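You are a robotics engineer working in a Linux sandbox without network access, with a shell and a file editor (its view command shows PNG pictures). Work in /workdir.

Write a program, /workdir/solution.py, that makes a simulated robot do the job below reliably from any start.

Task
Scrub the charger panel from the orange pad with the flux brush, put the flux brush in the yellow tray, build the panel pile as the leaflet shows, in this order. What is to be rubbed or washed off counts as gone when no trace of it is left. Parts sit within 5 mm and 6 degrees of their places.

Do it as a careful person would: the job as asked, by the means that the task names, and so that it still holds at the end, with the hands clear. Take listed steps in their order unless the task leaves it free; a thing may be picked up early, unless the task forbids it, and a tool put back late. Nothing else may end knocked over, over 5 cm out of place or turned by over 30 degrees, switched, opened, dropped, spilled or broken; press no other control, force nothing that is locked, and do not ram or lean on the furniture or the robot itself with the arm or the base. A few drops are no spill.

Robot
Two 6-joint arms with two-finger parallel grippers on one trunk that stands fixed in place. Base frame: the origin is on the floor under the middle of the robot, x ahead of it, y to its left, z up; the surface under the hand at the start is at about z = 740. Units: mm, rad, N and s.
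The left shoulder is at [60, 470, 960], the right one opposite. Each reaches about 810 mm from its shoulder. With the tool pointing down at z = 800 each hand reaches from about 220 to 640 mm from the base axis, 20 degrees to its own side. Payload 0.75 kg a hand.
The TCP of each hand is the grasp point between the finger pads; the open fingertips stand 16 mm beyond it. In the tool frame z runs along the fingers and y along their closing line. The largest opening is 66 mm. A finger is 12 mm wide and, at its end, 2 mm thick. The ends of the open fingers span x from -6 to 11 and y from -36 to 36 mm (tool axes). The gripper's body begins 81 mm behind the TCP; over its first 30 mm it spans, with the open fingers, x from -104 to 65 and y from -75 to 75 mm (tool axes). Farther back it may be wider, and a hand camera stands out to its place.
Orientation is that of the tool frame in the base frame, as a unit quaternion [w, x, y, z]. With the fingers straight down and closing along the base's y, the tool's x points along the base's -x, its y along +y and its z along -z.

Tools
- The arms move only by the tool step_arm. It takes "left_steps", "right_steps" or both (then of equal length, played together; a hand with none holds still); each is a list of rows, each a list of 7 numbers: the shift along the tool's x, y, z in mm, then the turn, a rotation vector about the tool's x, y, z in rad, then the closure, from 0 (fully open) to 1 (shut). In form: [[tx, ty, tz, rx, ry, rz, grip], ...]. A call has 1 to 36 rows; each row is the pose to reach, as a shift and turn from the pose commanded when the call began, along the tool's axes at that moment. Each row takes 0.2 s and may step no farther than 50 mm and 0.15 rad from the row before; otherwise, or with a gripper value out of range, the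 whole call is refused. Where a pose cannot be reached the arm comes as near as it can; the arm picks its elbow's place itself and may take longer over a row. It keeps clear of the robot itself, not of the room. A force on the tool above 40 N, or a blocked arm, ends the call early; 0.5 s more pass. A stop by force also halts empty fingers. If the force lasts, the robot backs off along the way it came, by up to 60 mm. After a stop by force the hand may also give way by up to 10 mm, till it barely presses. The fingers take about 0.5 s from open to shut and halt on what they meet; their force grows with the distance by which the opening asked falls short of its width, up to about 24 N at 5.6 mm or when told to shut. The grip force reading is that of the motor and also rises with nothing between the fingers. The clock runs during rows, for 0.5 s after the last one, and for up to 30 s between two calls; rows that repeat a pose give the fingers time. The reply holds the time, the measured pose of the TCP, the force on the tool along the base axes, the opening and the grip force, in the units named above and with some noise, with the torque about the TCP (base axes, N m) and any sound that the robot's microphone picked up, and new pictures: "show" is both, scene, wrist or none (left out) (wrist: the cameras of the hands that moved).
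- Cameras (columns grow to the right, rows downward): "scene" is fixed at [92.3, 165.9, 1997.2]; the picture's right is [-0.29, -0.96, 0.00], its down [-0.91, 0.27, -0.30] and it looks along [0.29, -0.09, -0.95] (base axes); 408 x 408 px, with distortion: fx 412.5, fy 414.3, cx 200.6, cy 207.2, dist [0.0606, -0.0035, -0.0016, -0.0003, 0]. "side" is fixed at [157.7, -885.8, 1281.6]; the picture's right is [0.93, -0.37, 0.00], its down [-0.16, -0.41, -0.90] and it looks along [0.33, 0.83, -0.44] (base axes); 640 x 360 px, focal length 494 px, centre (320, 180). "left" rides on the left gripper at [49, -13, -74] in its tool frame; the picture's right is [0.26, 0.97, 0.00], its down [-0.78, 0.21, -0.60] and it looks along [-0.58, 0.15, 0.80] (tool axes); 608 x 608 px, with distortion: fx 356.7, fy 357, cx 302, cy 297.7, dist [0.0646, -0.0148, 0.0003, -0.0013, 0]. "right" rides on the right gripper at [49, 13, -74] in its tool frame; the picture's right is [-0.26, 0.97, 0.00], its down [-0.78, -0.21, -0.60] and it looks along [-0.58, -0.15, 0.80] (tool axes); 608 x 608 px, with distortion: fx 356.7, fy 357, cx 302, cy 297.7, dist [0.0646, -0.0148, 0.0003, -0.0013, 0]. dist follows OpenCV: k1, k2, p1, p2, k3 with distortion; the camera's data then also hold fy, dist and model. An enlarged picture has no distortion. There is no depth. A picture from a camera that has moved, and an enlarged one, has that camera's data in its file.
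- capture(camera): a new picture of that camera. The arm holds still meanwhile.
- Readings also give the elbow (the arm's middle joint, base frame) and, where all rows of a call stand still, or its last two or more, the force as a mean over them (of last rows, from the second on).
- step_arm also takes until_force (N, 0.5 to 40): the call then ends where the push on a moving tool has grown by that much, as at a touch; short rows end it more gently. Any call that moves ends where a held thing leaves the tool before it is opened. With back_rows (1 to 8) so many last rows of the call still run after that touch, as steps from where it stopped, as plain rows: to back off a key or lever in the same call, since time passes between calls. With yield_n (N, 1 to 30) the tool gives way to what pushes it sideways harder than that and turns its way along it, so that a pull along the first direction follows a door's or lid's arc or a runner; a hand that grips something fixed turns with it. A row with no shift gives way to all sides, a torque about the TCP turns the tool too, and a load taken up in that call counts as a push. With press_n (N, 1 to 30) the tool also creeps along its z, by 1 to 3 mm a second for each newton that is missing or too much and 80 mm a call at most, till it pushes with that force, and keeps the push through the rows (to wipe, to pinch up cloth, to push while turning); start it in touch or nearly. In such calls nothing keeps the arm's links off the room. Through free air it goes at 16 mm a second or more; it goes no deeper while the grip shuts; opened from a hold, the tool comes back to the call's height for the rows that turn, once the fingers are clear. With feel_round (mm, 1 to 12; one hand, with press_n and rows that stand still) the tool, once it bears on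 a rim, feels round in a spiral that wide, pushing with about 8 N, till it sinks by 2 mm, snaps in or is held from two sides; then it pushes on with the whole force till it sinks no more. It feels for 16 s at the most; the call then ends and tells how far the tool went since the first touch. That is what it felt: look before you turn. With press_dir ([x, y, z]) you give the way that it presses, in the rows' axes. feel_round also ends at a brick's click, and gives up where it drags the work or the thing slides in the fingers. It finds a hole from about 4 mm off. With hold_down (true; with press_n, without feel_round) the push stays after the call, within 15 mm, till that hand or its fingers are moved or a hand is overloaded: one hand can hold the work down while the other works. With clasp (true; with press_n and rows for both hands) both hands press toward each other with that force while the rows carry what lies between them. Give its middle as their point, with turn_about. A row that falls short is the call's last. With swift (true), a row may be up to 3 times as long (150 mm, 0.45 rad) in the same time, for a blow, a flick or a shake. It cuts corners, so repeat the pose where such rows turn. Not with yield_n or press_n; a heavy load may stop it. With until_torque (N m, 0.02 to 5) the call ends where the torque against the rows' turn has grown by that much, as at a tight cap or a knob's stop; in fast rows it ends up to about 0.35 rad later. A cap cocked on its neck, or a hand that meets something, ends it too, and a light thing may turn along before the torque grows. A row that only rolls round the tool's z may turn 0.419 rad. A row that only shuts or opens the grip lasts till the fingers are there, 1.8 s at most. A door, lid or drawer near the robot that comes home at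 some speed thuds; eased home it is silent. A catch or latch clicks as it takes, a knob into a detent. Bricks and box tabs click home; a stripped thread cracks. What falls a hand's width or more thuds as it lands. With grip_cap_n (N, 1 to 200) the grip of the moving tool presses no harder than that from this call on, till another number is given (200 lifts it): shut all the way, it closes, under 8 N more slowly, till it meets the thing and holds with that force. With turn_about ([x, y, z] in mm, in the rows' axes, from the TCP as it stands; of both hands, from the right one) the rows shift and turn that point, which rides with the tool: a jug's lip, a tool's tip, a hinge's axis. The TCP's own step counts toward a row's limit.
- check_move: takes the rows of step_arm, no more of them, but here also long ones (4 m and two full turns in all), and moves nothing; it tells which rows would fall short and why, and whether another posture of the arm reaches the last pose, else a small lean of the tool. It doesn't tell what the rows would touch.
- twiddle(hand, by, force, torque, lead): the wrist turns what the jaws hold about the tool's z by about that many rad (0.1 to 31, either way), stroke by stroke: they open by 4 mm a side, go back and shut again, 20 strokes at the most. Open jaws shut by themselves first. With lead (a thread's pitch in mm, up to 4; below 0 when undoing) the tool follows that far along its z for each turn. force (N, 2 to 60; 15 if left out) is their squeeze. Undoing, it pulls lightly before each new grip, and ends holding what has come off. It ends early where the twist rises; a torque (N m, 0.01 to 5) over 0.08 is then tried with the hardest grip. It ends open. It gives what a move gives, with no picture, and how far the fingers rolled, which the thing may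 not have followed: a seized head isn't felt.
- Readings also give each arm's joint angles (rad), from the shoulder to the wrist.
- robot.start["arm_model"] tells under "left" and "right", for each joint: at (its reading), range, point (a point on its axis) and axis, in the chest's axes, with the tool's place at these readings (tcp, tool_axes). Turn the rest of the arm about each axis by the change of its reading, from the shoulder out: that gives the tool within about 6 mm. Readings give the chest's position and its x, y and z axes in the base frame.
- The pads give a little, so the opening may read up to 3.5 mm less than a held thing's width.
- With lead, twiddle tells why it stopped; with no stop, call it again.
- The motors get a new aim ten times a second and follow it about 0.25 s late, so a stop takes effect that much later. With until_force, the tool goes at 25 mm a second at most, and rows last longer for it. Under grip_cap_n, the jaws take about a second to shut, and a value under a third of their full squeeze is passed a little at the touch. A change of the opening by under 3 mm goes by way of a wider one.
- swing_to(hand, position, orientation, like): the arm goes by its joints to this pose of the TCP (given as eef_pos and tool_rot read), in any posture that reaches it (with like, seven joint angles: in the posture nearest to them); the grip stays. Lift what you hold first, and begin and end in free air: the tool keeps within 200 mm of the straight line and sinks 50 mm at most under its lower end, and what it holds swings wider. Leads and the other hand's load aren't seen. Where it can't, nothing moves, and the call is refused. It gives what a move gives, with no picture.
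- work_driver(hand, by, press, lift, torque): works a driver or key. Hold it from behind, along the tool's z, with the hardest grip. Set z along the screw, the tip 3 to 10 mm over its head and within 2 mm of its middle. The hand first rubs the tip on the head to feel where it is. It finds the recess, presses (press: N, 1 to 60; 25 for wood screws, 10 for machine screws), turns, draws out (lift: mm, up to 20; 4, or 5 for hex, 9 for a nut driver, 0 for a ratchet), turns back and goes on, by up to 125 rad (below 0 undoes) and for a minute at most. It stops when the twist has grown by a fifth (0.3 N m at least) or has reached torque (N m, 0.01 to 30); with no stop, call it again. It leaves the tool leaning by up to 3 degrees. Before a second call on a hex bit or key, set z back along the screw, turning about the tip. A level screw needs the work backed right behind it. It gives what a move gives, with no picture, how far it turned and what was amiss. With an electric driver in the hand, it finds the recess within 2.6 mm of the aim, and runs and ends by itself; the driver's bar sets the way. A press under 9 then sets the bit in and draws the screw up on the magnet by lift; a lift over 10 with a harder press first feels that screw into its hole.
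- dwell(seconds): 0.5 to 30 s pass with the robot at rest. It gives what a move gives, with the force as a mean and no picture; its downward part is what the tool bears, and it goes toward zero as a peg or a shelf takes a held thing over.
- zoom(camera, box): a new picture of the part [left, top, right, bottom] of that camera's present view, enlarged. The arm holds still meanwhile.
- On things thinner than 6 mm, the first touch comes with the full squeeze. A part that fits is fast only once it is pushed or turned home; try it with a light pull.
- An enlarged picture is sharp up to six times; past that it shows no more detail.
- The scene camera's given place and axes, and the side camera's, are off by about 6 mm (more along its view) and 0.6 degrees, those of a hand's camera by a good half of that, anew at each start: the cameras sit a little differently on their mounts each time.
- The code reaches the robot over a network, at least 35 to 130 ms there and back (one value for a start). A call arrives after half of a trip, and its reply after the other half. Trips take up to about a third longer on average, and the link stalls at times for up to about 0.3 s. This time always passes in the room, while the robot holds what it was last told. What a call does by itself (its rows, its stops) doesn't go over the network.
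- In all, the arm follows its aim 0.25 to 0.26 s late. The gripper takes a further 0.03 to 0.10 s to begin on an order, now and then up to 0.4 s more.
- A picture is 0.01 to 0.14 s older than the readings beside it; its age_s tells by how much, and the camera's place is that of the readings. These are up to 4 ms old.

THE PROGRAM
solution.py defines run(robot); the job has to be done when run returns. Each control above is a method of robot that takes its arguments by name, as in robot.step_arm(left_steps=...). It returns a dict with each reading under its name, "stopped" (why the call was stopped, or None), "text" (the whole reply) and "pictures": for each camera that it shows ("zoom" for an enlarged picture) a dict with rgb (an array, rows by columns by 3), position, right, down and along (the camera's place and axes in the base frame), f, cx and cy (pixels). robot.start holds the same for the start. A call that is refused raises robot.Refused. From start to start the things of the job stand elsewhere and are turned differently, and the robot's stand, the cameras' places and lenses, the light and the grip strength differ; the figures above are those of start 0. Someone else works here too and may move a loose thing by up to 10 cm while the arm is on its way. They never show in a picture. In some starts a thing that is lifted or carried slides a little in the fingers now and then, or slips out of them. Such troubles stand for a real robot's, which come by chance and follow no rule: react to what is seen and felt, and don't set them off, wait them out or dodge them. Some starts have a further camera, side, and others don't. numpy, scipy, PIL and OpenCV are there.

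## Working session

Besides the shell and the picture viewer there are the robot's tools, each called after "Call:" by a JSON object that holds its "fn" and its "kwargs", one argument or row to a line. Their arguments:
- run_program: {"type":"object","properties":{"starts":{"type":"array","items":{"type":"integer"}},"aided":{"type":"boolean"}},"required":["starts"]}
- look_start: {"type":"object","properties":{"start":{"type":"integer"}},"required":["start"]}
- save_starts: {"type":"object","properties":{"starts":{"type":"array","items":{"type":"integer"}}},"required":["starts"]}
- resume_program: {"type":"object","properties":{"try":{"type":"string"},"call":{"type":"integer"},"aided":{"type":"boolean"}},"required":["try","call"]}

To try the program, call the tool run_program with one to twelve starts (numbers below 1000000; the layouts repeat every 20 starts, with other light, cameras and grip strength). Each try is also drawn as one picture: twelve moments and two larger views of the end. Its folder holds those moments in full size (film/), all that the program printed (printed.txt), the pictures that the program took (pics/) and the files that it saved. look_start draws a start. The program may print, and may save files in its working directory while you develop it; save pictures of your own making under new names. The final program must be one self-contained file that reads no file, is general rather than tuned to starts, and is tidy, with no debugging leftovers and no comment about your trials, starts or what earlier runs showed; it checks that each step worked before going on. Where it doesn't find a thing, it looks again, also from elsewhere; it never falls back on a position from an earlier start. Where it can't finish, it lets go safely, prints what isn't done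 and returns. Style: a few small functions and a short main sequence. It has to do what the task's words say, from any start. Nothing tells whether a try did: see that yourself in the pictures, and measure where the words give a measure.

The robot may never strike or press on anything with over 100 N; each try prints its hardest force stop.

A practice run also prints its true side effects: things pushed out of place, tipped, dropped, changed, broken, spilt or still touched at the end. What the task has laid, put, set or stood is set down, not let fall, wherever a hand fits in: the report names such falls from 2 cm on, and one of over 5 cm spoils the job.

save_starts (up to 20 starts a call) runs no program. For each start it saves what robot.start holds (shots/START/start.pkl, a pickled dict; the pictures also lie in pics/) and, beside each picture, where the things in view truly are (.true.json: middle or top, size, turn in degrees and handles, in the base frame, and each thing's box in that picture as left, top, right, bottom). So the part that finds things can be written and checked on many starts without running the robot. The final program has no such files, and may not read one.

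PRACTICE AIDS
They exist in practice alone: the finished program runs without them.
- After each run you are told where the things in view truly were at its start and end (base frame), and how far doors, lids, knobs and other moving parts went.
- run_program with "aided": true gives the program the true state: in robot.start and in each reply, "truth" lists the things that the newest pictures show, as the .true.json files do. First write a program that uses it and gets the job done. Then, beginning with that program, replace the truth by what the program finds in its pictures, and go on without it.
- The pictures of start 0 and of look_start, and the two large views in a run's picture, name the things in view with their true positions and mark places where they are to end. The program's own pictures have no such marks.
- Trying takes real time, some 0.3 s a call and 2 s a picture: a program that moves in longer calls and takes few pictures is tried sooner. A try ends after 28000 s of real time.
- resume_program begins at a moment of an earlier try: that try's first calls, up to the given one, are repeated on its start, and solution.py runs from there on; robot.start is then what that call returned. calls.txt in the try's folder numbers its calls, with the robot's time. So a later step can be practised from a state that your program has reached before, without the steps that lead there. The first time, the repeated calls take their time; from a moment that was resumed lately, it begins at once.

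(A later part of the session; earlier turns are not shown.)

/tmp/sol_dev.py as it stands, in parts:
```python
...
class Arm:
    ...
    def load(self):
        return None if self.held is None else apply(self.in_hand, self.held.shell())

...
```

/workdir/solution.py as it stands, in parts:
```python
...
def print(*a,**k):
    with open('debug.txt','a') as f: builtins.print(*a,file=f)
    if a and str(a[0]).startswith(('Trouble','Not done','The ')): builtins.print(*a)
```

```bash
cd /workdir && python dev/final.py && python -c "import solution; print('ok')" && wc -l solution.py && head -60 solution.py
```

```text
unused def run
undefined set()
2036 lines, longest 154
ok
2036 solution.py
import itertools
from dataclasses import dataclass, replace
from functools import partial

import cv2
import numpy as np
from scipy.optimize import least_squares
from scipy.spatial.transform import Rotation

BENCH = 740.0
DEG = np.pi / 180
UP = np.array([0.0, 0.0, 1.0])


class Trouble(Exception):
    """A step did not work."""


# ---------------------------------------------------------------- poses

def rot(vector):
    return cv2.Rodrigues(np.asarray(vector, float))[0]


def pose(shift=(0, 0, 0), turn=(0, 0, 0)):
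    T = np.eye(4)
    T[:3, :3], T[:3, 3] = rot(turn), shift
    return T


def flat(x, y, yaw, z=BENCH):
    return pose((x, y, z), (0, 0, yaw))


def axes(point, z, y):
    """The frame at a point with this z axis and a y axis as near to the given one as can be."""
    z = np.asarray(z, float) / np.linalg.norm(z)
    x = np.cross(y, z) / np.linalg.norm(np.cross(y, z))
    return np.vstack([np.c_[x, np.cross(z, x), z, point], [0, 0, 0, 1]])


def inv(T):
    return np.linalg.inv(T)


def twist(T):
    """Shift and rotation vector of a pose."""
    return np.r_[T[:3, 3], Rotation.from_matrix(T[:3, :3]).as_rotvec()]


def apply(T, points):
    return np.asarray(points, float) @ T[:3, :3].T + T[:3, 3]


def yaw_of(T):
    return np.arctan2(T[1, 0], T[0, 0])


def slope(T):
    return np.hypot(*T[2, :2])
```

Call:
{"fn": "run_program", "kwargs": {
  "starts": [73,75,76,77,80,81]
}}

```text
start 73: the program ran to its end; ended at 891 s after 502 calls; force stops 0; side effects: none; picture: runs/051_start73/film.png
truly, at the start (base frame, mm): flux brush middle [275.0, -313.0, 747.0], turned 97.0 degrees; charger panel middle [276.0, -27.0, 754.0], turned 90.0 degrees; yellow tray top [537.0, -436.0, 744.0], turned -84.0 degrees; panel carrier middle [481.0, -3.0, 778.0], turned -90.0 degrees; charger panel middle [383.0, -257.0, 749.0], turned 89.0 degrees; charger panel middle [547.0, -241.0, 749.0], turned -105.0 degrees; separator sheet middle [529.0, 342.0, 838.0], turned 7.0 degrees; charger panel middle [287.0, 276.0, 749.0], turned -89.0 degrees; charger panel middle [410.0, 222.0, 749.0], turned -92.0 degrees; separator sheet middle [525.0, 382.0, 838.0], turned 7.0 degrees; charger panel middle [562.0, 217.0, 749.0], turned -82.0 degrees; cardboard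 cover middle [520.0, 425.0, 838.0], turned 7.0 degrees; orange pad middle [276.0, -27.0, 742.0], turned -92.0 degrees; leaflet middle [734.0, 70.0, 873.0], turned -90.0 degrees
truly, at the end (base frame, mm): flux brush middle [532.0, -439.0, 751.0], turned -175.0 degrees; charger panel middle [435.0, -4.0, 796.0], turned -90.0 degrees; yellow tray top [537.0, -436.0, 744.0], turned -84.0 degrees; panel carrier middle [481.0, -3.0, 778.0], turned -90.0 degrees; charger panel middle [527.0, -1.0, 755.0], turned -89.0 degrees; charger panel middle [528.0, -3.0, 775.0], turned -90.0 degrees; separator sheet middle [480.0, -3.0, 765.0], turned -90.0 degrees; charger panel middle [527.0, -3.0, 796.0], turned -90.0 degrees; charger panel middle [436.0, -4.0, 775.0], turned -90.0 degrees; separator sheet middle [480.0, -2.0, 785.0], turned -90.0 degrees; charger panel middle [435.0, -4.0, 755.0], turned -90.0 degrees; cardboard cover middle [479.0, -2.0, 807.0], turned 90.0 degrees
truly, parts that move: bottom left small parts cabinet drawer slides from 0 (shut) to 125 (open) mm: 0 at the start, 0 to 0 on the way, 0 at the end; bottom third small parts cabinet drawer slides from 0 (shut) to 125 (open) mm: 0 at the start, 0 to 0 on the way, 0 at the end; bottom right small parts cabinet drawer slides from 0 (shut) to 125 (open) mm: 0 at the start, 0 to 0 on the way, 0 at the end; third right small parts cabinet drawer slides from 0 (shut) to 125 (open) mm: 0 at the start, 0 to 0 on the way, 0 at the end; bottom second small parts cabinet drawer slides from 0 (shut) to 125 (open) mm: 0 at the start, 0 to 0 on the way, 0 at the end
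Trouble: the carrier is not where it was.
The panel is scrubbed, the brush lies in the tray and the pile is built.

start 75: the program ran to its end; ended at 969 s after 554 calls; force stops 0; side effects: none; picture: runs/051_start75/film.png
truly, at the start (base frame, mm): flux brush middle [272.0, -178.0, 747.0], turned 81.0 degrees; charger panel middle [305.0, 105.0, 754.0], turned 90.0 degrees; yellow tray top [484.0, -338.0, 744.0], turned -104.0 degrees; panel carrier middle [487.0, 99.0, 778.0], turned -89.0 degrees; charger panel middle [398.0, -136.0, 749.0], turned -80.0 degrees; charger panel middle [563.0, -123.0, 749.0], turned 85.0 degrees; separator sheet middle [534.0, 438.0, 838.0], turned 1.0 degrees; charger panel middle [263.0, 344.0, 749.0], turned -90.0 degrees; charger panel middle [401.0, 317.0, 749.0], turned -94.0 degrees; separator sheet middle [533.0, 478.0, 838.0], turned 1.0 degrees; charger panel middle [626.0, 332.0, 749.0], turned 90.0 degrees; cardboard cover middle [532.0, 522.0, 838.0], turned 1.0 degrees; orange pad middle [305.0, 105.0, 742.0], turned -92.0 degrees; sheet holder middle [533.0, 482.0, 762.0], turned -89.0 degrees; yellow tray middle [484.0, -338.0, 750.0], turned -104.0 degrees
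truly, at the end (base frame, mm): flux brush middle [483.0, -338.0, 751.0], turned 165.0 degrees; charger panel middle [442.0, 100.0, 796.0], turned -90.0 degrees; yellow tray top [484.0, -338.0, 744.0], turned -104.0 degrees; panel carrier middle [487.0, 99.0, 778.0], turned -89.0 degrees; charger panel middle [439.0, 100.0, 775.0], turned -89.0 degrees; charger panel middle [532.0, 101.0, 796.0], turned -90.0 degrees; separator sheet middle [486.0, 99.0, 765.0], turned -89.0 degrees; charger panel middle [532.0, 102.0, 755.0], turned -88.0 degrees; charger panel middle [532.0, 98.0, 775.0], turned -89.0 degrees; separator sheet middle [487.0, 101.0, 785.0], turned -89.0 degrees; charger panel middle [440.0, 99.0, 755.0], turned -90.0 degrees; cardboard cover middle [485.0, 101.0, 807.0], turned -89.0 degrees
truly, parts that move: bottom left small parts cabinet drawer slides from 0 (shut) to 125 (open) mm: 0 at the start, 0 to 0 on the way, 0 at the end; bottom third small parts cabinet drawer slides from 0 (shut) to 125 (open) mm: 0 at the start, 0 to 0 on the way, 0 at the end; bottom right small parts cabinet drawer slides from 0 (shut) to 125 (open) mm: 0 at the start, 0 to 0 on the way, 0 at the end; third right small parts cabinet drawer slides from 0 (shut) to 125 (open) mm: 0 at the start, 0 to 0 on the way, 0 at the end
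Trouble: the panel is not where it was.
The panel is scrubbed, the brush lies in the tray and the pile is built.

start 76: the program ran to its end; ended at 823 s after 442 calls; force stops 0; side effects: none; picture: runs/051_start76/film.png
truly, at the start (base frame, mm): flux brush middle [342.0, -208.0, 747.0], turned 89.0 degrees; charger panel middle [321.0, 56.0, 754.0], turned 92.0 degrees; yellow tray top [476.0, -394.0, 744.0], turned -81.0 degrees; panel carrier middle [540.0, 40.0, 778.0], turned -167.0 degrees; charger panel middle [453.0, -208.0, 749.0], turned -99.0 degrees; charger panel middle [576.0, -189.0, 749.0], turned -85.0 degrees; separator sheet middle [517.0, 378.0, 838.0], turned -5.0 degrees; charger panel middle [317.0, 378.0, 749.0], turned -99.0 degrees; charger panel middle [453.0, 265.0, 749.0], turned -89.0 degrees; separator sheet middle [520.0, 418.0, 838.0], turned -5.0 degrees; charger panel middle [577.0, 261.0, 749.0], turned -87.0 degrees; cardboard cover middle [524.0, 461.0, 838.0], turned -5.0 degrees; orange pad middle [321.0, 56.0, 742.0], turned -90.0 degrees; yellow tray middle [476.0, -394.0, 750.0], turned -81.0 degrees
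truly, at the end (base frame, mm): flux brush middle [478.0, -395.0, 751.0], turned -173.0 degrees; charger panel middle [530.0, 85.0, 796.0], turned -167.0 degrees; yellow tray top [476.0, -394.0, 744.0], turned -81.0 degrees; panel carrier middle [540.0, 40.0, 778.0], turned -167.0 degrees; charger panel middle [551.0, -4.0, 755.0], turned -167.0 degrees; charger panel middle [550.0, -4.0, 775.0], turned -167.0 degrees; separator sheet middle [539.0, 41.0, 765.0], turned 13.0 degrees; charger panel middle [531.0, 86.0, 755.0], turned -167.0 degrees; charger panel middle [531.0, 85.0, 775.0], turned -167.0 degrees; separator sheet middle [540.0, 41.0, 785.0], turned -167.0 degrees; charger panel middle [551.0, -5.0, 796.0], turned -167.0 degrees; cardboard cover middle [540.0, 41.0, 807.0], turned -167.0 degrees
truly, parts that move: bottom third small parts cabinet drawer slides from 0 (shut) to 125 (open) mm: 0 at the start, 0 to 0 on the way, 0 at the end; bottom right small parts cabinet drawer slides from 0 (shut) to 125 (open) mm: 0 at the start, 0 to 0 on the way, 0 at the end; third right small parts cabinet drawer slides from 0 (shut) to 125 (open) mm: 0 at the start, 0 to 0 on the way, 0 at the end; bottom second small parts cabinet drawer slides from 0 (shut) to 125 (open) mm: 0 at the start, 0 to 0 on the way, 0 at the end; bottom left small parts cabinet drawer slides from 0 (shut) to 125 (open) mm: 0 at the start, 0 to 0 on the way, 0 at the end
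The panel is scrubbed, the brush lies in the tray and the pile is built.

start 77: the program ran to its end; ended at 836 s after 472 calls; force stops 0; side effects: none; picture: runs/051_start77/film.png
truly, at the start (base frame, mm): flux brush middle [259.0, -151.0, 747.0], turned 92.0 degrees; charger panel middle [297.0, 93.0, 754.0], turned 102.0 degrees; yellow tray top [520.0, -338.0, 744.0], turned -96.0 degrees; panel carrier middle [493.0, 96.0, 778.0], turned -98.0 degrees; charger panel middle [397.0, -145.0, 749.0], turned -102.0 degrees; charger panel middle [533.0, -159.0, 749.0], turned -81.0 degrees; separator sheet middle [406.0, 442.0, 838.0], turned 1.0 degrees; charger panel middle [275.0, 295.0, 749.0], turned -95.0 degrees; charger panel middle [406.0, 327.0, 749.0], turned -83.0 degrees; separator sheet middle [405.0, 482.0, 838.0], turned 1.0 degrees; charger panel middle [522.0, 325.0, 749.0], turned -86.0 degrees; cardboard cover middle [404.0, 525.0, 838.0], turned 1.0 degrees; orange pad middle [297.0, 93.0, 742.0], turned -80.0 degrees; yellow tray middle [520.0, -338.0, 750.0], turned -96.0 degrees
truly, at the end (base frame, mm): flux brush middle [525.0, -340.0, 751.0], turned 172.0 degrees; charger panel middle [448.0, 102.0, 796.0], turned -98.0 degrees; yellow tray top [520.0, -338.0, 744.0], turned -96.0 degrees; panel carrier middle [493.0, 96.0, 778.0], turned -98.0 degrees; charger panel middle [540.0, 90.0, 796.0], turned -97.0 degrees; charger panel middle [448.0, 103.0, 775.0], turned -98.0 degrees; separator sheet middle [492.0, 96.0, 765.0], turned -98.0 degrees; charger panel middle [540.0, 91.0, 775.0], turned -98.0 degrees; charger panel middle [539.0, 90.0, 755.0], turned -98.0 degrees; separator sheet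 middle [493.0, 95.0, 785.0], turned -98.0 degrees; charger panel middle [449.0, 101.0, 755.0], turned -97.0 degrees; cardboard cover middle [493.0, 97.0, 807.0], turned 82.0 degrees
truly, parts that move: bottom left small parts cabinet drawer slides from 0 (shut) to 125 (open) mm: 0 at the start, 0 to 0 on the way, 0 at the end; bottom third small parts cabinet drawer slides from 0 (shut) to 125 (open) mm: 0 at the start, 0 to 0 on the way, 0 at the end; bottom right small parts cabinet drawer slides from 0 (shut) to 125 (open) mm: 0 at the start, 0 to 0 on the way, 0 at the end; bottom second small parts cabinet drawer slides from 0 (shut) to 125 (open) mm: 0 at the start, 0 to 0 on the way, 0 at the end
The panel is scrubbed, the brush lies in the tray and the pile is built.

start 80: the program ran to its end; ended at 938 s after 509 calls; force stops 0; side effects: none; picture: runs/051_start80/film.png
truly, at the start (base frame, mm): flux brush middle [371.0, -242.0, 747.0], turned 96.0 degrees; charger panel middle [389.0, 37.0, 754.0], turned 95.0 degrees; yellow tray top [584.0, -382.0, 744.0], turned -83.0 degrees; panel carrier middle [575.0, 34.0, 778.0], turned -89.0 degrees; charger panel middle [477.0, -185.0, 749.0], turned 85.0 degrees; charger panel middle [608.0, -192.0, 749.0], turned -86.0 degrees; separator sheet middle [588.0, 379.0, 838.0], turned -2.0 degrees; charger panel middle [375.0, 246.0, 749.0], turned 67.0 degrees; charger panel middle [509.0, 246.0, 749.0], turned -88.0 degrees; separator sheet middle [589.0, 419.0, 838.0], turned -2.0 degrees; charger panel middle [647.0, 260.0, 749.0], turned -106.0 degrees; cardboard cover middle [591.0, 462.0, 838.0], turned -2.0 degrees; orange pad middle [389.0, 37.0, 742.0], turned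 -87.0 degrees; yellow tray middle [584.0, -382.0, 750.0], turned -83.0 degrees
truly, at the end (base frame, mm): flux brush middle [588.0, -382.0, 751.0], turned -175.0 degrees; charger panel middle [530.0, 32.0, 796.0], turned -89.0 degrees; yellow tray top [584.0, -382.0, 744.0], turned -83.0 degrees; panel carrier middle [575.0, 34.0, 778.0], turned -89.0 degrees; charger panel middle [620.0, 34.0, 796.0], turned -88.0 degrees; charger panel middle [527.0, 33.0, 775.0], turned -89.0 degrees; separator sheet middle [573.0, 34.0, 765.0], turned -89.0 degrees; charger panel middle [619.0, 35.0, 775.0], turned -89.0 degrees; charger panel middle [621.0, 36.0, 755.0], turned -90.0 degrees; separator sheet middle [574.0, 33.0, 785.0], turned -88.0 degrees; charger panel middle [529.0, 33.0, 755.0], turned -89.0 degrees; cardboard cover middle [573.0, 34.0, 807.0], turned -89.0 degrees
truly, parts that move: bottom third small parts cabinet drawer slides from 0 (shut) to 125 (open) mm: 0 at the start, 0 to 0 on the way, 0 at the end; bottom right small parts cabinet drawer slides from 0 (shut) to 125 (open) mm: 0 at the start, 0 to 0 on the way, 0 at the end; bottom left small parts cabinet drawer slides from 0 (shut) to 125 (open) mm: 0 at the start, 0 to 0 on the way, 0 at the end; bottom second small parts cabinet drawer slides from 0 (shut) to 125 (open) mm: 0 at the start, 0 to 0 on the way, 0 at the end
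The panel is scrubbed, the brush lies in the tray and the pile is built.

start 81: the program ran to its end; ended at 1029 s after 575 calls; force stops 0; side effects: none; picture: runs/051_start81/film.png
truly, at the start (base frame, mm): flux brush middle [367.0, -262.0, 747.0], turned 90.0 degrees; charger panel middle [370.0, 33.0, 754.0], turned 90.0 degrees; yellow tray top [600.0, -374.0, 744.0], turned -76.0 degrees; panel carrier middle [598.0, 46.0, 778.0], turned -88.0 degrees; charger panel middle [486.0, -175.0, 749.0], turned -93.0 degrees; charger panel middle [625.0, -176.0, 749.0], turned 76.0 degrees; separator sheet middle [573.0, 388.0, 838.0], turned -10.0 degrees; charger panel middle [373.0, 265.0, 749.0], turned -84.0 degrees; charger panel middle [503.0, 265.0, 749.0], turned -89.0 degrees; separator sheet middle [580.0, 427.0, 838.0], turned -10.0 degrees; charger panel middle [641.0, 265.0, 749.0], turned -87.0 degrees; cardboard cover middle [588.0, 470.0, 838.0], turned -10.0 degrees; orange pad middle [370.0, 33.0, 742.0], turned -92.0 degrees
truly, at the end (base frame, mm): flux brush middle [603.0, -375.0, 751.0], turned -168.0 degrees; charger panel middle [552.0, 45.0, 796.0], turned -88.0 degrees; yellow tray top [600.0, -374.0, 744.0], turned -76.0 degrees; panel carrier middle [598.0, 46.0, 778.0], turned -88.0 degrees; charger panel middle [551.0, 48.0, 775.0], turned -88.0 degrees; charger panel middle [644.0, 49.0, 796.0], turned -89.0 degrees; separator sheet middle [596.0, 46.0, 765.0], turned -88.0 degrees; charger panel middle [644.0, 45.0, 775.0], turned -88.0 degrees; charger panel middle [644.0, 49.0, 755.0], turned -88.0 degrees; separator sheet middle [597.0, 47.0, 785.0], turned -89.0 degrees; charger panel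 middle [550.0, 45.0, 755.0], turned -88.0 degrees; cardboard cover middle [596.0, 45.0, 807.0], turned 92.0 degrees
truly, parts that move: bottom right small parts cabinet drawer slides from 0 (shut) to 125 (open) mm: 0 at the start, 0 to 0 on the way, 0 at the end; bottom third small parts cabinet drawer slides from 0 (shut) to 125 (open) mm: 0 at the start, 0 to 0 on the way, 0 at the end; third right small parts cabinet drawer slides from 0 (shut) to 125 (open) mm: 0 at the start, 0 to 0 on the way, 0 at the end; bottom left small parts cabinet drawer slides from 0 (shut) to 125 (open) mm: 0 at the start, 0 to 0 on the way, 0 at the end
Trouble: the brush is not where it was.
The panel is scrubbed, the brush lies in the tray and the pile is built.
```

```bash
cd /workdir && cat dev/miss.py && python dev/miss.py <<'E'
73 481 -3 -90 435 -4 527 -1 528 -3 527 -3 436 -4 435 -4
75 487 99 -89 442 100 439 100 532 101 532 102 532 98 440 99
76 540 40 -167 530 85 551 -4 550 -4 531 86 531 85 551 -5
77 493 96 -98 448 102 540 90 448 103 540 91 539 90 449 101
80 575 34 -89 530 32 620 34 527 33 619 35 621 36 529 33
81 598 46 -88 552 45 551 48 644 49 644 45 644 49 550 45
E
cat runs/051_start73/printed.txt; cp solution.py keep/solution_051.py
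```

```text
"""miss.py 'name cx cy yaw  x y x y ...' ...: how far each panel lies from its place"""
import sys,numpy as np
for line in sys.stdin:
    n,*v=line.split(); v=np.array(v,float); a=np.radians(v[2]); R=np.array([[np.cos(a),-np.sin(a)],[np.sin(a),np.cos(a)]])
    l=(v[3:].reshape(-1,2)-v[:2])@R; print(n,np.hypot(l[:,0],abs(l[:,1])-45).round(1),'mean out',(abs(l[:,1])-45).mean().round(1),'sides',int((l[:,1]>0).sum()))
73 [1.4 2.2 2.  1.  1.  1.4] mean out 1.0 sides 3
75 [1.8 3.5 1.2 2.2 1.8 2.2] mean out 0.8 sides 3
76 [1.2 0.9 0.2 2.4 1.6 1.4] mean out 0.9 sides 3
77 [0.5 2.5 0.9 2.7 1.5 1.4] mean out 1.0 sides 3
80 [1.2 0.8 3.  1.  1.6 1. ] mean out 0.7 sides 3
81 [1.2 4.1 1.8 2.8 1.8 3.1] mean out 1.5 sides 3
Trouble: the carrier is not where it was.
The panel is scrubbed, the brush lies in the tray and the pile is built.
```

View /workdir/runs/051_start81/film.png

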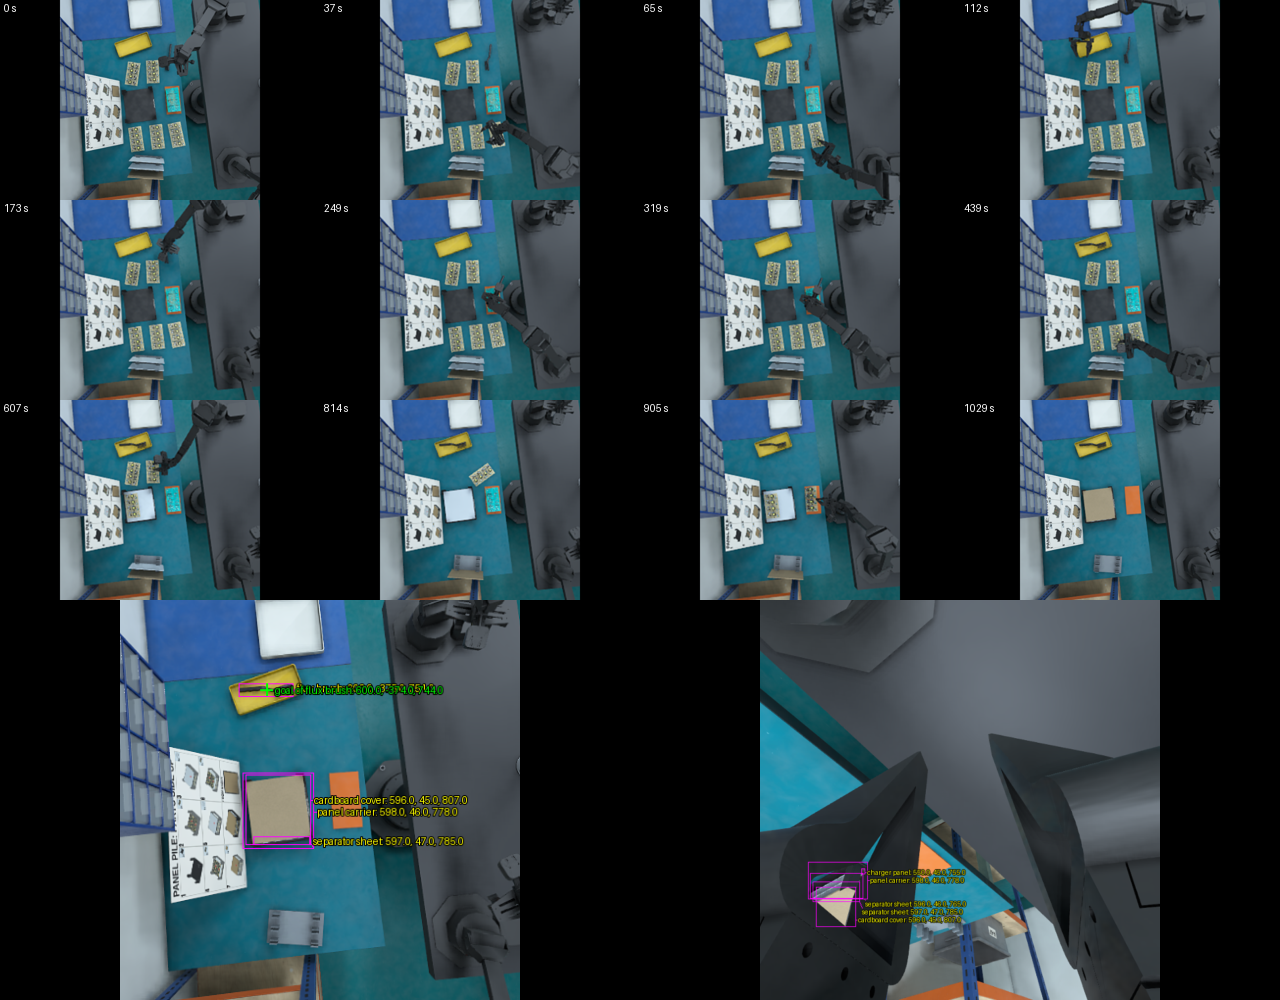

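```bash
cd /workdir && cat src/h_brush.py | sed -n 1,330p
```

```text
# ---------------------------------------------------------------- the brush

PATCHES = (-42, 0, 42)
BRISTLES = np.array([57, -31.8, 0])


def head_holds():
    """Holds on the head of the brush from its back, the tool leaning away from the handle."""
    for lean, side in itertools.product(np.array([20, 32, 45]) * DEG, (1, -1)):
        z = rot(-UP * lean) @ (0, -1, 0)
        tips = np.array([60, -11.7, 0]) + z * 8.5 * (1 - 0.35 * np.sin(lean)) / np.cos(lean)
        yield Hold(axes(tips, z, UP * side) @ pose((-2.5, 0, -16)), 54, (7, 17), lean * 5)


def meeting(cell, brush, grips):
    """The pose in the air at which both arms have most room to come to the brush, each with its (arm, hold)."""
    def space(T):
        least = np.inf
        for arm, hold in grips:
            least = min(least, room(arm, [backed(T @ hold.G, way) for way in (0, 70)], blocks) if least > 0 else least)
        if least < 0:
            return least
        a, b = (arm.balls(inverse(arm.hand, T @ hold.G))[0] for arm, hold in grips)
        apart = np.linalg.norm(a[:, None, :3] - b[:, :3], axis=-1) - a[:, None, 3] - b[:, 3]
        return min(least, apart[-12:].min() / 4, apart[:, -12:].min() / 4)

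    blocks, front = cell.blocks(without=[brush]), np.clip(cell.one('pad').T[0, 3] + 40, 320, 405)
    best = max((flat(front + x, y, yaw * DEG, 900) @ pose(turn=(roll * DEG, 0, 0)) @ pose((-30, 0, 0)) for x in (0, 50, 100)
                for y in (-70, 0, 70) for yaw in range(0, 360, 20) for roll in (30, 45, 60, 120, 135, 150)), key=space)
    if space(best) < 8:
        raise Trouble('the hands cannot meet')
    SAY('brush meeting', twist(best), space(best))
    return best


def by_head(hold):
    return abs(hold.G[2, 1]) > 0.9


def hand_over(cell, giver, hold):
    """Pass the brush to the other hand, which takes it in this hold. The hand at its neck sees it from the side."""
    brush, taker = giver.held, cell.other(giver)
    giver.travel(meeting(cell, brush, [(giver, giver.hold), (taker, hold)]) @ inv(giver.in_hand), within=4)
    taker.travel(backed(brush.T @ hold.G, 70), opening=hold.opening)
    for way in (45, 25):
        check_hold(cell, giver)
        measure_held(cell, giver, cell.hand_view(giver if by_head(hold) else taker, brush), backed(giver.tool, -10), IN_HAND)
        T = brush.T @ hold.G
        taker.glide(backed(T, way), within=way / 12)
    taker.glide(T, pace=0.2, within=1.5)
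    NOTE('brush met', taker, T)
    SNAP(cell, taker)
    grasp(taker, brush, hold)
    taker.in_hand, taker.came_from, giver.held = inv(hold.G), giver.came_from, None
    giver.grip(giver.width + 16)
    giver.glide(backed(giver.tool, 70), pace=0.25)
    giver.park()
    check_hold(cell, taker)
    return taker


def by_the_neck(cell, arm):
    """The arm that holds the brush so that it can be laid down, after handing it back if need be."""
    return hand_over(cell, arm, cell.other(arm).hold) if by_head(arm.hold) else arm


def brushing(panel, spots, G, heading, roll):
    """Tool poses that stand the brush on spots of the panel, drawn in from its edges as far as the bristles reach out."""
    along = np.abs(panel.T[:2, :2].T @ [np.cos(heading), np.sin(heading)])
    spots = np.subtract(spots, (0, 4)) * (1 - along ** 2 * [0.35, 0.55]) + (0, 4)
    standing = pose(turn=(np.pi / 2 + roll, 0, 0)) @ pose(-BRISTLES)
    return [flat(*apply(panel.T, (*spot, 0))[:2], heading, panel.T[2, 3]) @ standing @ G for spot in spots]


def best_brushing(cell, arm, panel, holds):
    """The hold, and the heading and roll of the brush, that leave the arm most room all over the panel, after their cost."""
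    brush, best = cell.one('brush'), (np.inf, None, 0, 0)
    blocks, body = cell.blocks(arm, [brush, panel]), brush.shell()[brush.shell()[:, 1] > -20]
    spots = [(x, y) for x in np.linspace(-64, 64, 5) for y in (-26, 4, 33)]
    for roll, hold, heading in itertools.product(np.array([0, 10, -10]) * DEG, holds, np.arange(0, 360, 10) * DEG):
        poses, cost = brushing(panel, spots, hold.G, heading, roll), hold.cost + abs(roll) * 50
        gap = room(arm, poses + [raised(poses[7], 30)], blocks, opening=12, load=apply(inv(hold.G), body)) if cost < best[0] else 0
        cost += 2 * max(16 - gap, 0)
        best = (cost, hold, heading, roll) if gap > 5 and cost < best[0] else best
    return best


def tray_places(cell, up):
    """The two ways round in which the brush can lie in the middle of the tray."""
    return [cell.one('tray').T @ flat(0, 0, turn * DEG, TRAY) @ RESTING['brush'][not up] for turn in (90, -90)]


def tray_costs(cell):
    brush = cell.one('brush')
    return np.min([hold_costs(cell, brush, T) for T in tray_places(cell, brush.T[2, 2] > 0)], axis=0)


def take_brush(cell, target):
    """Take the brush in the hold that suits the target's costs, after laying it elsewhere if that helps."""
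    brush = cell.one('brush')
    cost = best_hold(cell, brush, hold_costs(cell, brush, brush.T) + target)[0]
    if cost > target.min() + 25 and (plan := plan_hop(cell, brush, target)) and plan[0] + 10 < cost:
        SAY('brush hop', cost, plan[0], plan[1].hand, twist(plan[3]))
        move(cell, brush, *plan[1:])
    cost, arm, hold = best_hold(cell, brush, hold_costs(cell, brush, brush.T) + target)
    if cost == np.inf:
        raise Trouble('no way to take the brush')
    SAY('brush', cost, arm.hand, hold.cost)
    take(cell, arm, brush, hold)
    return arm


def touch(arm, T):
    """Lower the bristles till they hold the hand back; how far below T to aim for a light pressure."""
    arm.glide(raised(T, 10), pace=0.3, within=1.5)
    for depth in range(-1, 14, 2):
        arm.glide(raised(T, -depth), pace=0.12)
        NOTE(f'touch {depth}', arm, raised(T, -depth))
        if arm.tool[2, 3] - T[2, 3] + depth > 2.7:
            return T[2, 3] - arm.tool[2, 3] + 3
    raise Trouble('the bristles do not reach the panel')


def scrub_patches(cell, arm, panel, patches, depth):
    """Rub each patch to and fro, across the panel and along it. Pressing at least as deep as before
    sets the brush straight if it has turned in the fingers; returns that depth."""
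    cost, _, *stance = best_brushing(cell, arm, panel, [arm.hold])
    if cost == np.inf:
        raise Trouble('no way to bring the brush to the panel')
    SAY('patch', patches, cost, np.array(stance) / DEG)
    across = [(-18, -26), (-18, 33), (0, 33), (0, -26), (18, -26), (18, 33)]
    along = [(22, 28), (-22, 28), (-22, 12), (22, 12), (22, -4), (-22, -4), (-22, -20), (22, -20)]
    for middle in patches:
        centre, *corners = brushing(panel, np.add([(0, 4)] + (across + along) * 2 + [(0, 4)], (middle, 0)), arm.hold.G, *stance)
        arm.travel(raised(centre, 30))
        check_below(cell, arm, panel.T[:3, 3], ['panel'])
        check_hold(cell, arm)
        depth = max(touch(arm, centre), depth - 0.3)
        SNAP(cell, arm)
        arm.glide(raised(centre, -depth), *[raised(T, -depth) for T in corners], pace=0.35)
        NOTE('scrubbed', arm, raised(centre, -depth))
        arm.glide(raised(centre, 30))
    arm.park()
    check_hold(cell, arm)
    return depth


def dirty_patches(cell, panel, limit):
    """Where one of the panel's four like boards is browner than the cleanest of them. The pad shows through slots and edges."""
    view = cell.close_up([panel])
    if not follow_up(cell, [panel], view=view):
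        raise Trouble('the panel is not where it was')
    along = np.arange(-79.75, 80, 0.5)
    boards = view.colours(apply(panel.T, grid(along, np.arange(-31.75, 38, 0.5), 0))).reshape(4, 80, -1, 3)
    plain = (boards[..., 1].min(0) > 0.6 * np.median(boards[..., 1])) & (boards.max((0, 3)) < 250)
    plain[:5] = plain[-5:] = plain[:34, 121:] = False
    smooth = np.array([cv2.GaussianBlur(board * plain[..., None], (0, 0), 5) for board in boards]) + 3
    tints = smooth[..., :2] / smooth[..., 2:]
    haze = (((tints - tints.min(0)) * [1, 3]).min(-1) * (cv2.GaussianBlur(np.float32(plain), (0, 0), 5) > 0.4)).reshape(len(along), -1)[:, 4:-6]
    SAY('haze', np.array([haze[np.abs(along - middle) < 28].max() for middle in PATCHES]) * 100)
    return [middle for middle in PATCHES if haze[np.abs(along - middle) < 28].max() > limit]


def scrub(cell):
    """One hand picks the brush up and passes it to the other, which can hold it upright. That hand scrubs
    till no flux is seen, and then once more all over for what is too faint to see."""
    pad = cell.one('pad')
    panel = min([p for p in cell.all('panel') if p.T[2, 2] < 0], key=lambda p: distance(p.T, pad.T))
    plans = [best_brushing(cell, cell.other(giver), panel, head_holds()) for giver in cell.arms]
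    over_head = [np.inf if hold.G[0, 2] < -0.15 else 0 for hold in holds(cell.one('brush'))]
    giver = take_brush(cell, np.minimum(tray_costs(cell), 40) + [[plan[0]] for plan in plans] + over_head)
    arm, dirty, depth = hand_over(cell, giver, plans[cell.arms.index(giver)][1]), PATCHES, -np.inf
    for limit in (0.045, 0.06, 0.075):
        depth = scrub_patches(cell, arm, panel, dirty, depth)
        dirty = dirty_patches(cell, panel, limit)
        if not dirty:
            return scrub_patches(cell, arm, panel, PATCHES[::-1], depth)
    raise Trouble('flux is left on the panel')


def put_brush_away(cell):
    brush, tray = cell.one('brush'), cell.one('tray')
    for _ in range(3):
        if not cell.busy_arm() and in_tray(brush, tray):
            return
        arm = by_the_neck(cell, cell.busy_arm()) if cell.busy_arm() else take_brush(cell, tray_costs(cell))
        blocks, G = cell.blocks(arm, [brush]), arm.hold.G
        places = [T for T in tray_places(cell, G[2, 2] < 0) if room(arm, [raised(T @ G, 35), T @ G], blocks, opening=20, skip=3) > 3]
        goal = (places + [arm.came_from])[0]
        carry(cell, arm, goal)
        set_down(cell, arm, goal, 2.5)
        arm.park()
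        view = cell.close_up([tray, brush])
        if not (follow_up(cell, [tray], view=view) and follow_up(cell, [brush], view=view)):
            raise Trouble('the brush does not lie where it was put')
    raise Trouble('the brush does not lie in the tray')


def in_tray(brush, tray):
    return np.all(np.abs(apply(inv(tray.T) @ brush.T, brush.model.marks)) < (49, 117, 26))
```

```bash
cd /workdir && head -5 runs/051_start81/calls.txt | cut -c1-200; grep -n -i zoom runs/051_start81/calls.txt | cut -c1-140 | head -40; ls runs/051_start81/pics | wc -l; df -h /workdir | tail -1
```

```text
1 0.1 s zoom
2 5.2 s step_arm
3 6.0 s swing_to
4 11.1 s step_arm
5 11.9 s swing_to
1:1 0.1 s zoom
6:6 12.0 s zoom
7:7 13.3 s zoom
8:8 15.0 s zoom
9:9 16.6 s zoom
10:10 18.4 s zoom
11:11 19.2 s zoom
12:12 20.1 s zoom
13:13 21.0 s zoom
14:14 21.9 s zoom
15:15 23.6 s zoom
16:16 24.2 s zoom
17:17 25.0 s zoom
18:18 25.4 s zoom
49:49 123.1 s zoom
50:50 123.3 s zoom
56:56 133.9 s zoom
57:57 134.3 s zoom
58:58 134.7 s zoom
59:59 135.0 s zoom
60:60 135.3 s zoom
61:61 135.7 s zoom
62:62 136.1 s zoom
63:63 136.6 s zoom
64:64 137.0 s zoom
65:65 137.4 s zoom
66:66 137.8 s zoom
67:67 138.1 s zoom
68:68 150.7 s zoom
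69:69 164.2 s zoom
94:94 205.2 s zoom
106:106 231.2 s zoom
118:118 258.1 s zoom
129:129 285.9 s zoom
131:131 290.2 s zoom
140:140 312.9 s zoom
152:152 339.4 s zoom
165:165 369.7 s zoom
185:185 406.7 s zoom
194:194 422.0 s zoom
312
/dev/vda        252G   15G   67G  19% /
```

```bash
cd /workdir && ls runs/051_start81/pics | grep png | sed -n 30,60p | tr '\n' ' '; cat mont.py; cat runs/051_start81/pics/$(ls runs/051_start81/pics | grep json | sed -n 40p)
```

```text
067_zoom.png 070_right.png 074_zoom.png 076_zoom.png 077_zoom.png 078_zoom.png 079_zoom.png 080_zoom.png 081_zoom.png 082_zoom.png 083_zoom.png 084_zoom.png 085_zoom.png 086_zoom.png 087_zoom.png 089_zoom.png 092_right.png 094_right.png 104_right.png 106_right.png 118_zoom.png 119_left.png 132_zoom.png 146_zoom.png 159_zoom.png 161_zoom.png 171_zoom.png 185_zoom.png 186_left.png 199_zoom.png 205_right.png import sys,cv2,numpy as np
def mont(out,files,cols=3,size=520):
    ims=[]
    for f in files:
        i=cv2.imread(f) if isinstance(f,str) else f
        s=size/max(i.shape[:2]); i=cv2.resize(i,None,fx=s,fy=s,interpolation=cv2.INTER_CUBIC if s>1 else cv2.INTER_AREA)
        if isinstance(f,str): cv2.putText(i,f.split('/')[-1][:-4],(3,14),0,0.45,(0,255,255),1)
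        ims.append(i)
    H=max(i.shape[0] for i in ims); W=max(i.shape[1] for i in ims)
    ims=[np.pad(i,((0,H-i.shape[0]),(0,W-i.shape[1]),(0,0))) for i in ims]
    while len(ims)%cols: ims.append(np.zeros_like(ims[0]))
    cv2.imwrite(out,np.vstack([np.hstack(ims[r:r+cols]) for r in range(0,len(ims),cols)]))
if __name__=='__main__':
    mont(sys.argv[1],sys.argv[4:],int(sys.argv[2]),int(sys.argv[3]))
{"position": [483.6, 172.3, 2068.6], "right": [-0.9945, 0.1045, 0.0], "down": [0.1039, 0.9891, -0.1042], "along": [-0.0109, -0.1036, -0.9946], "f": 2030.1, "cx": 431.1, "cy": -181.1, "age_s": 0.054}
```

```bash
cd /workdir && cat > dev/clean.py <<'E'
"""clean.py out RUN 'start x y yaw' ...: the dirty panel, as first and last seen face down on the pad by the scene camera"""
import sys,glob,json,cv2,numpy as np
rows=[]
for spec in sys.argv[3:]:
    s,x,y,a=map(float,spec.split()); a=np.radians(a); R=np.array([[np.cos(a),-np.sin(a)],[np.sin(a),np.cos(a)]])
    u,v=np.meshgrid(np.arange(-100,100,0.4),np.arange(-58,58,0.4)); P=np.dstack([np.dstack([u,v])@R.T+(x,y),np.full(u.shape,762.)])
    got=[]
    for f in sorted(glob.glob(f'runs/{sys.argv[2]}_start{int(s)}/pics/*_zoom.json')):
        c=json.load(open(f))
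        if c['position'][2]<1700: continue
        d=P-c['position']; z=d@c['along']; px=c['f']*(d@c['right'])/z+c['cx']; py=c['f']*(d@c['down'])/z+c['cy']
        im=cv2.imread(f[:-4]+'png')
        if ((px>0)&(py>0)&(px<im.shape[1])&(py<im.shape[0])).mean()<0.93: continue
        w=cv2.remap(im,px.astype('f4'),py.astype('f4'),cv2.INTER_CUBIC); m=w[70:-70,70:-70].astype(int)
        if (m[...,0]>m[...,2]+25).mean()>0.45 and (m.sum(2)<200).mean()<0.15: got.append((c['f'],f,w))
    best=max(g[0] for g in got); early=[g for g in got if int(g[1].split('/')[-1][:3])<60]; first=max(early,key=lambda g:g[0]); last=[g for g in got if g[0]>0.5*best][-1]
    for g in (first,last): cv2.putText(g[2],f'{int(s)} {g[1].split("/")[-1][:3]}',(3,14),0,0.5,(0,255,255),1)
    rows.append(np.vstack([first[2],last[2]]))
while len(rows)%3: rows.append(rows[0]*0)
cv2.imwrite(sys.argv[1],np.vstack([np.hstack(rows[i:i+3]) for i in range(0,len(rows),3)]))
E
python dev/clean.py /tmp/clean.png 051 '73 276 -27 90' '75 305 105 90' '76 321 56 92' '77 297 93 102' '80 389 37 95' '81 370 33 90'
```

```text
(no output)
```

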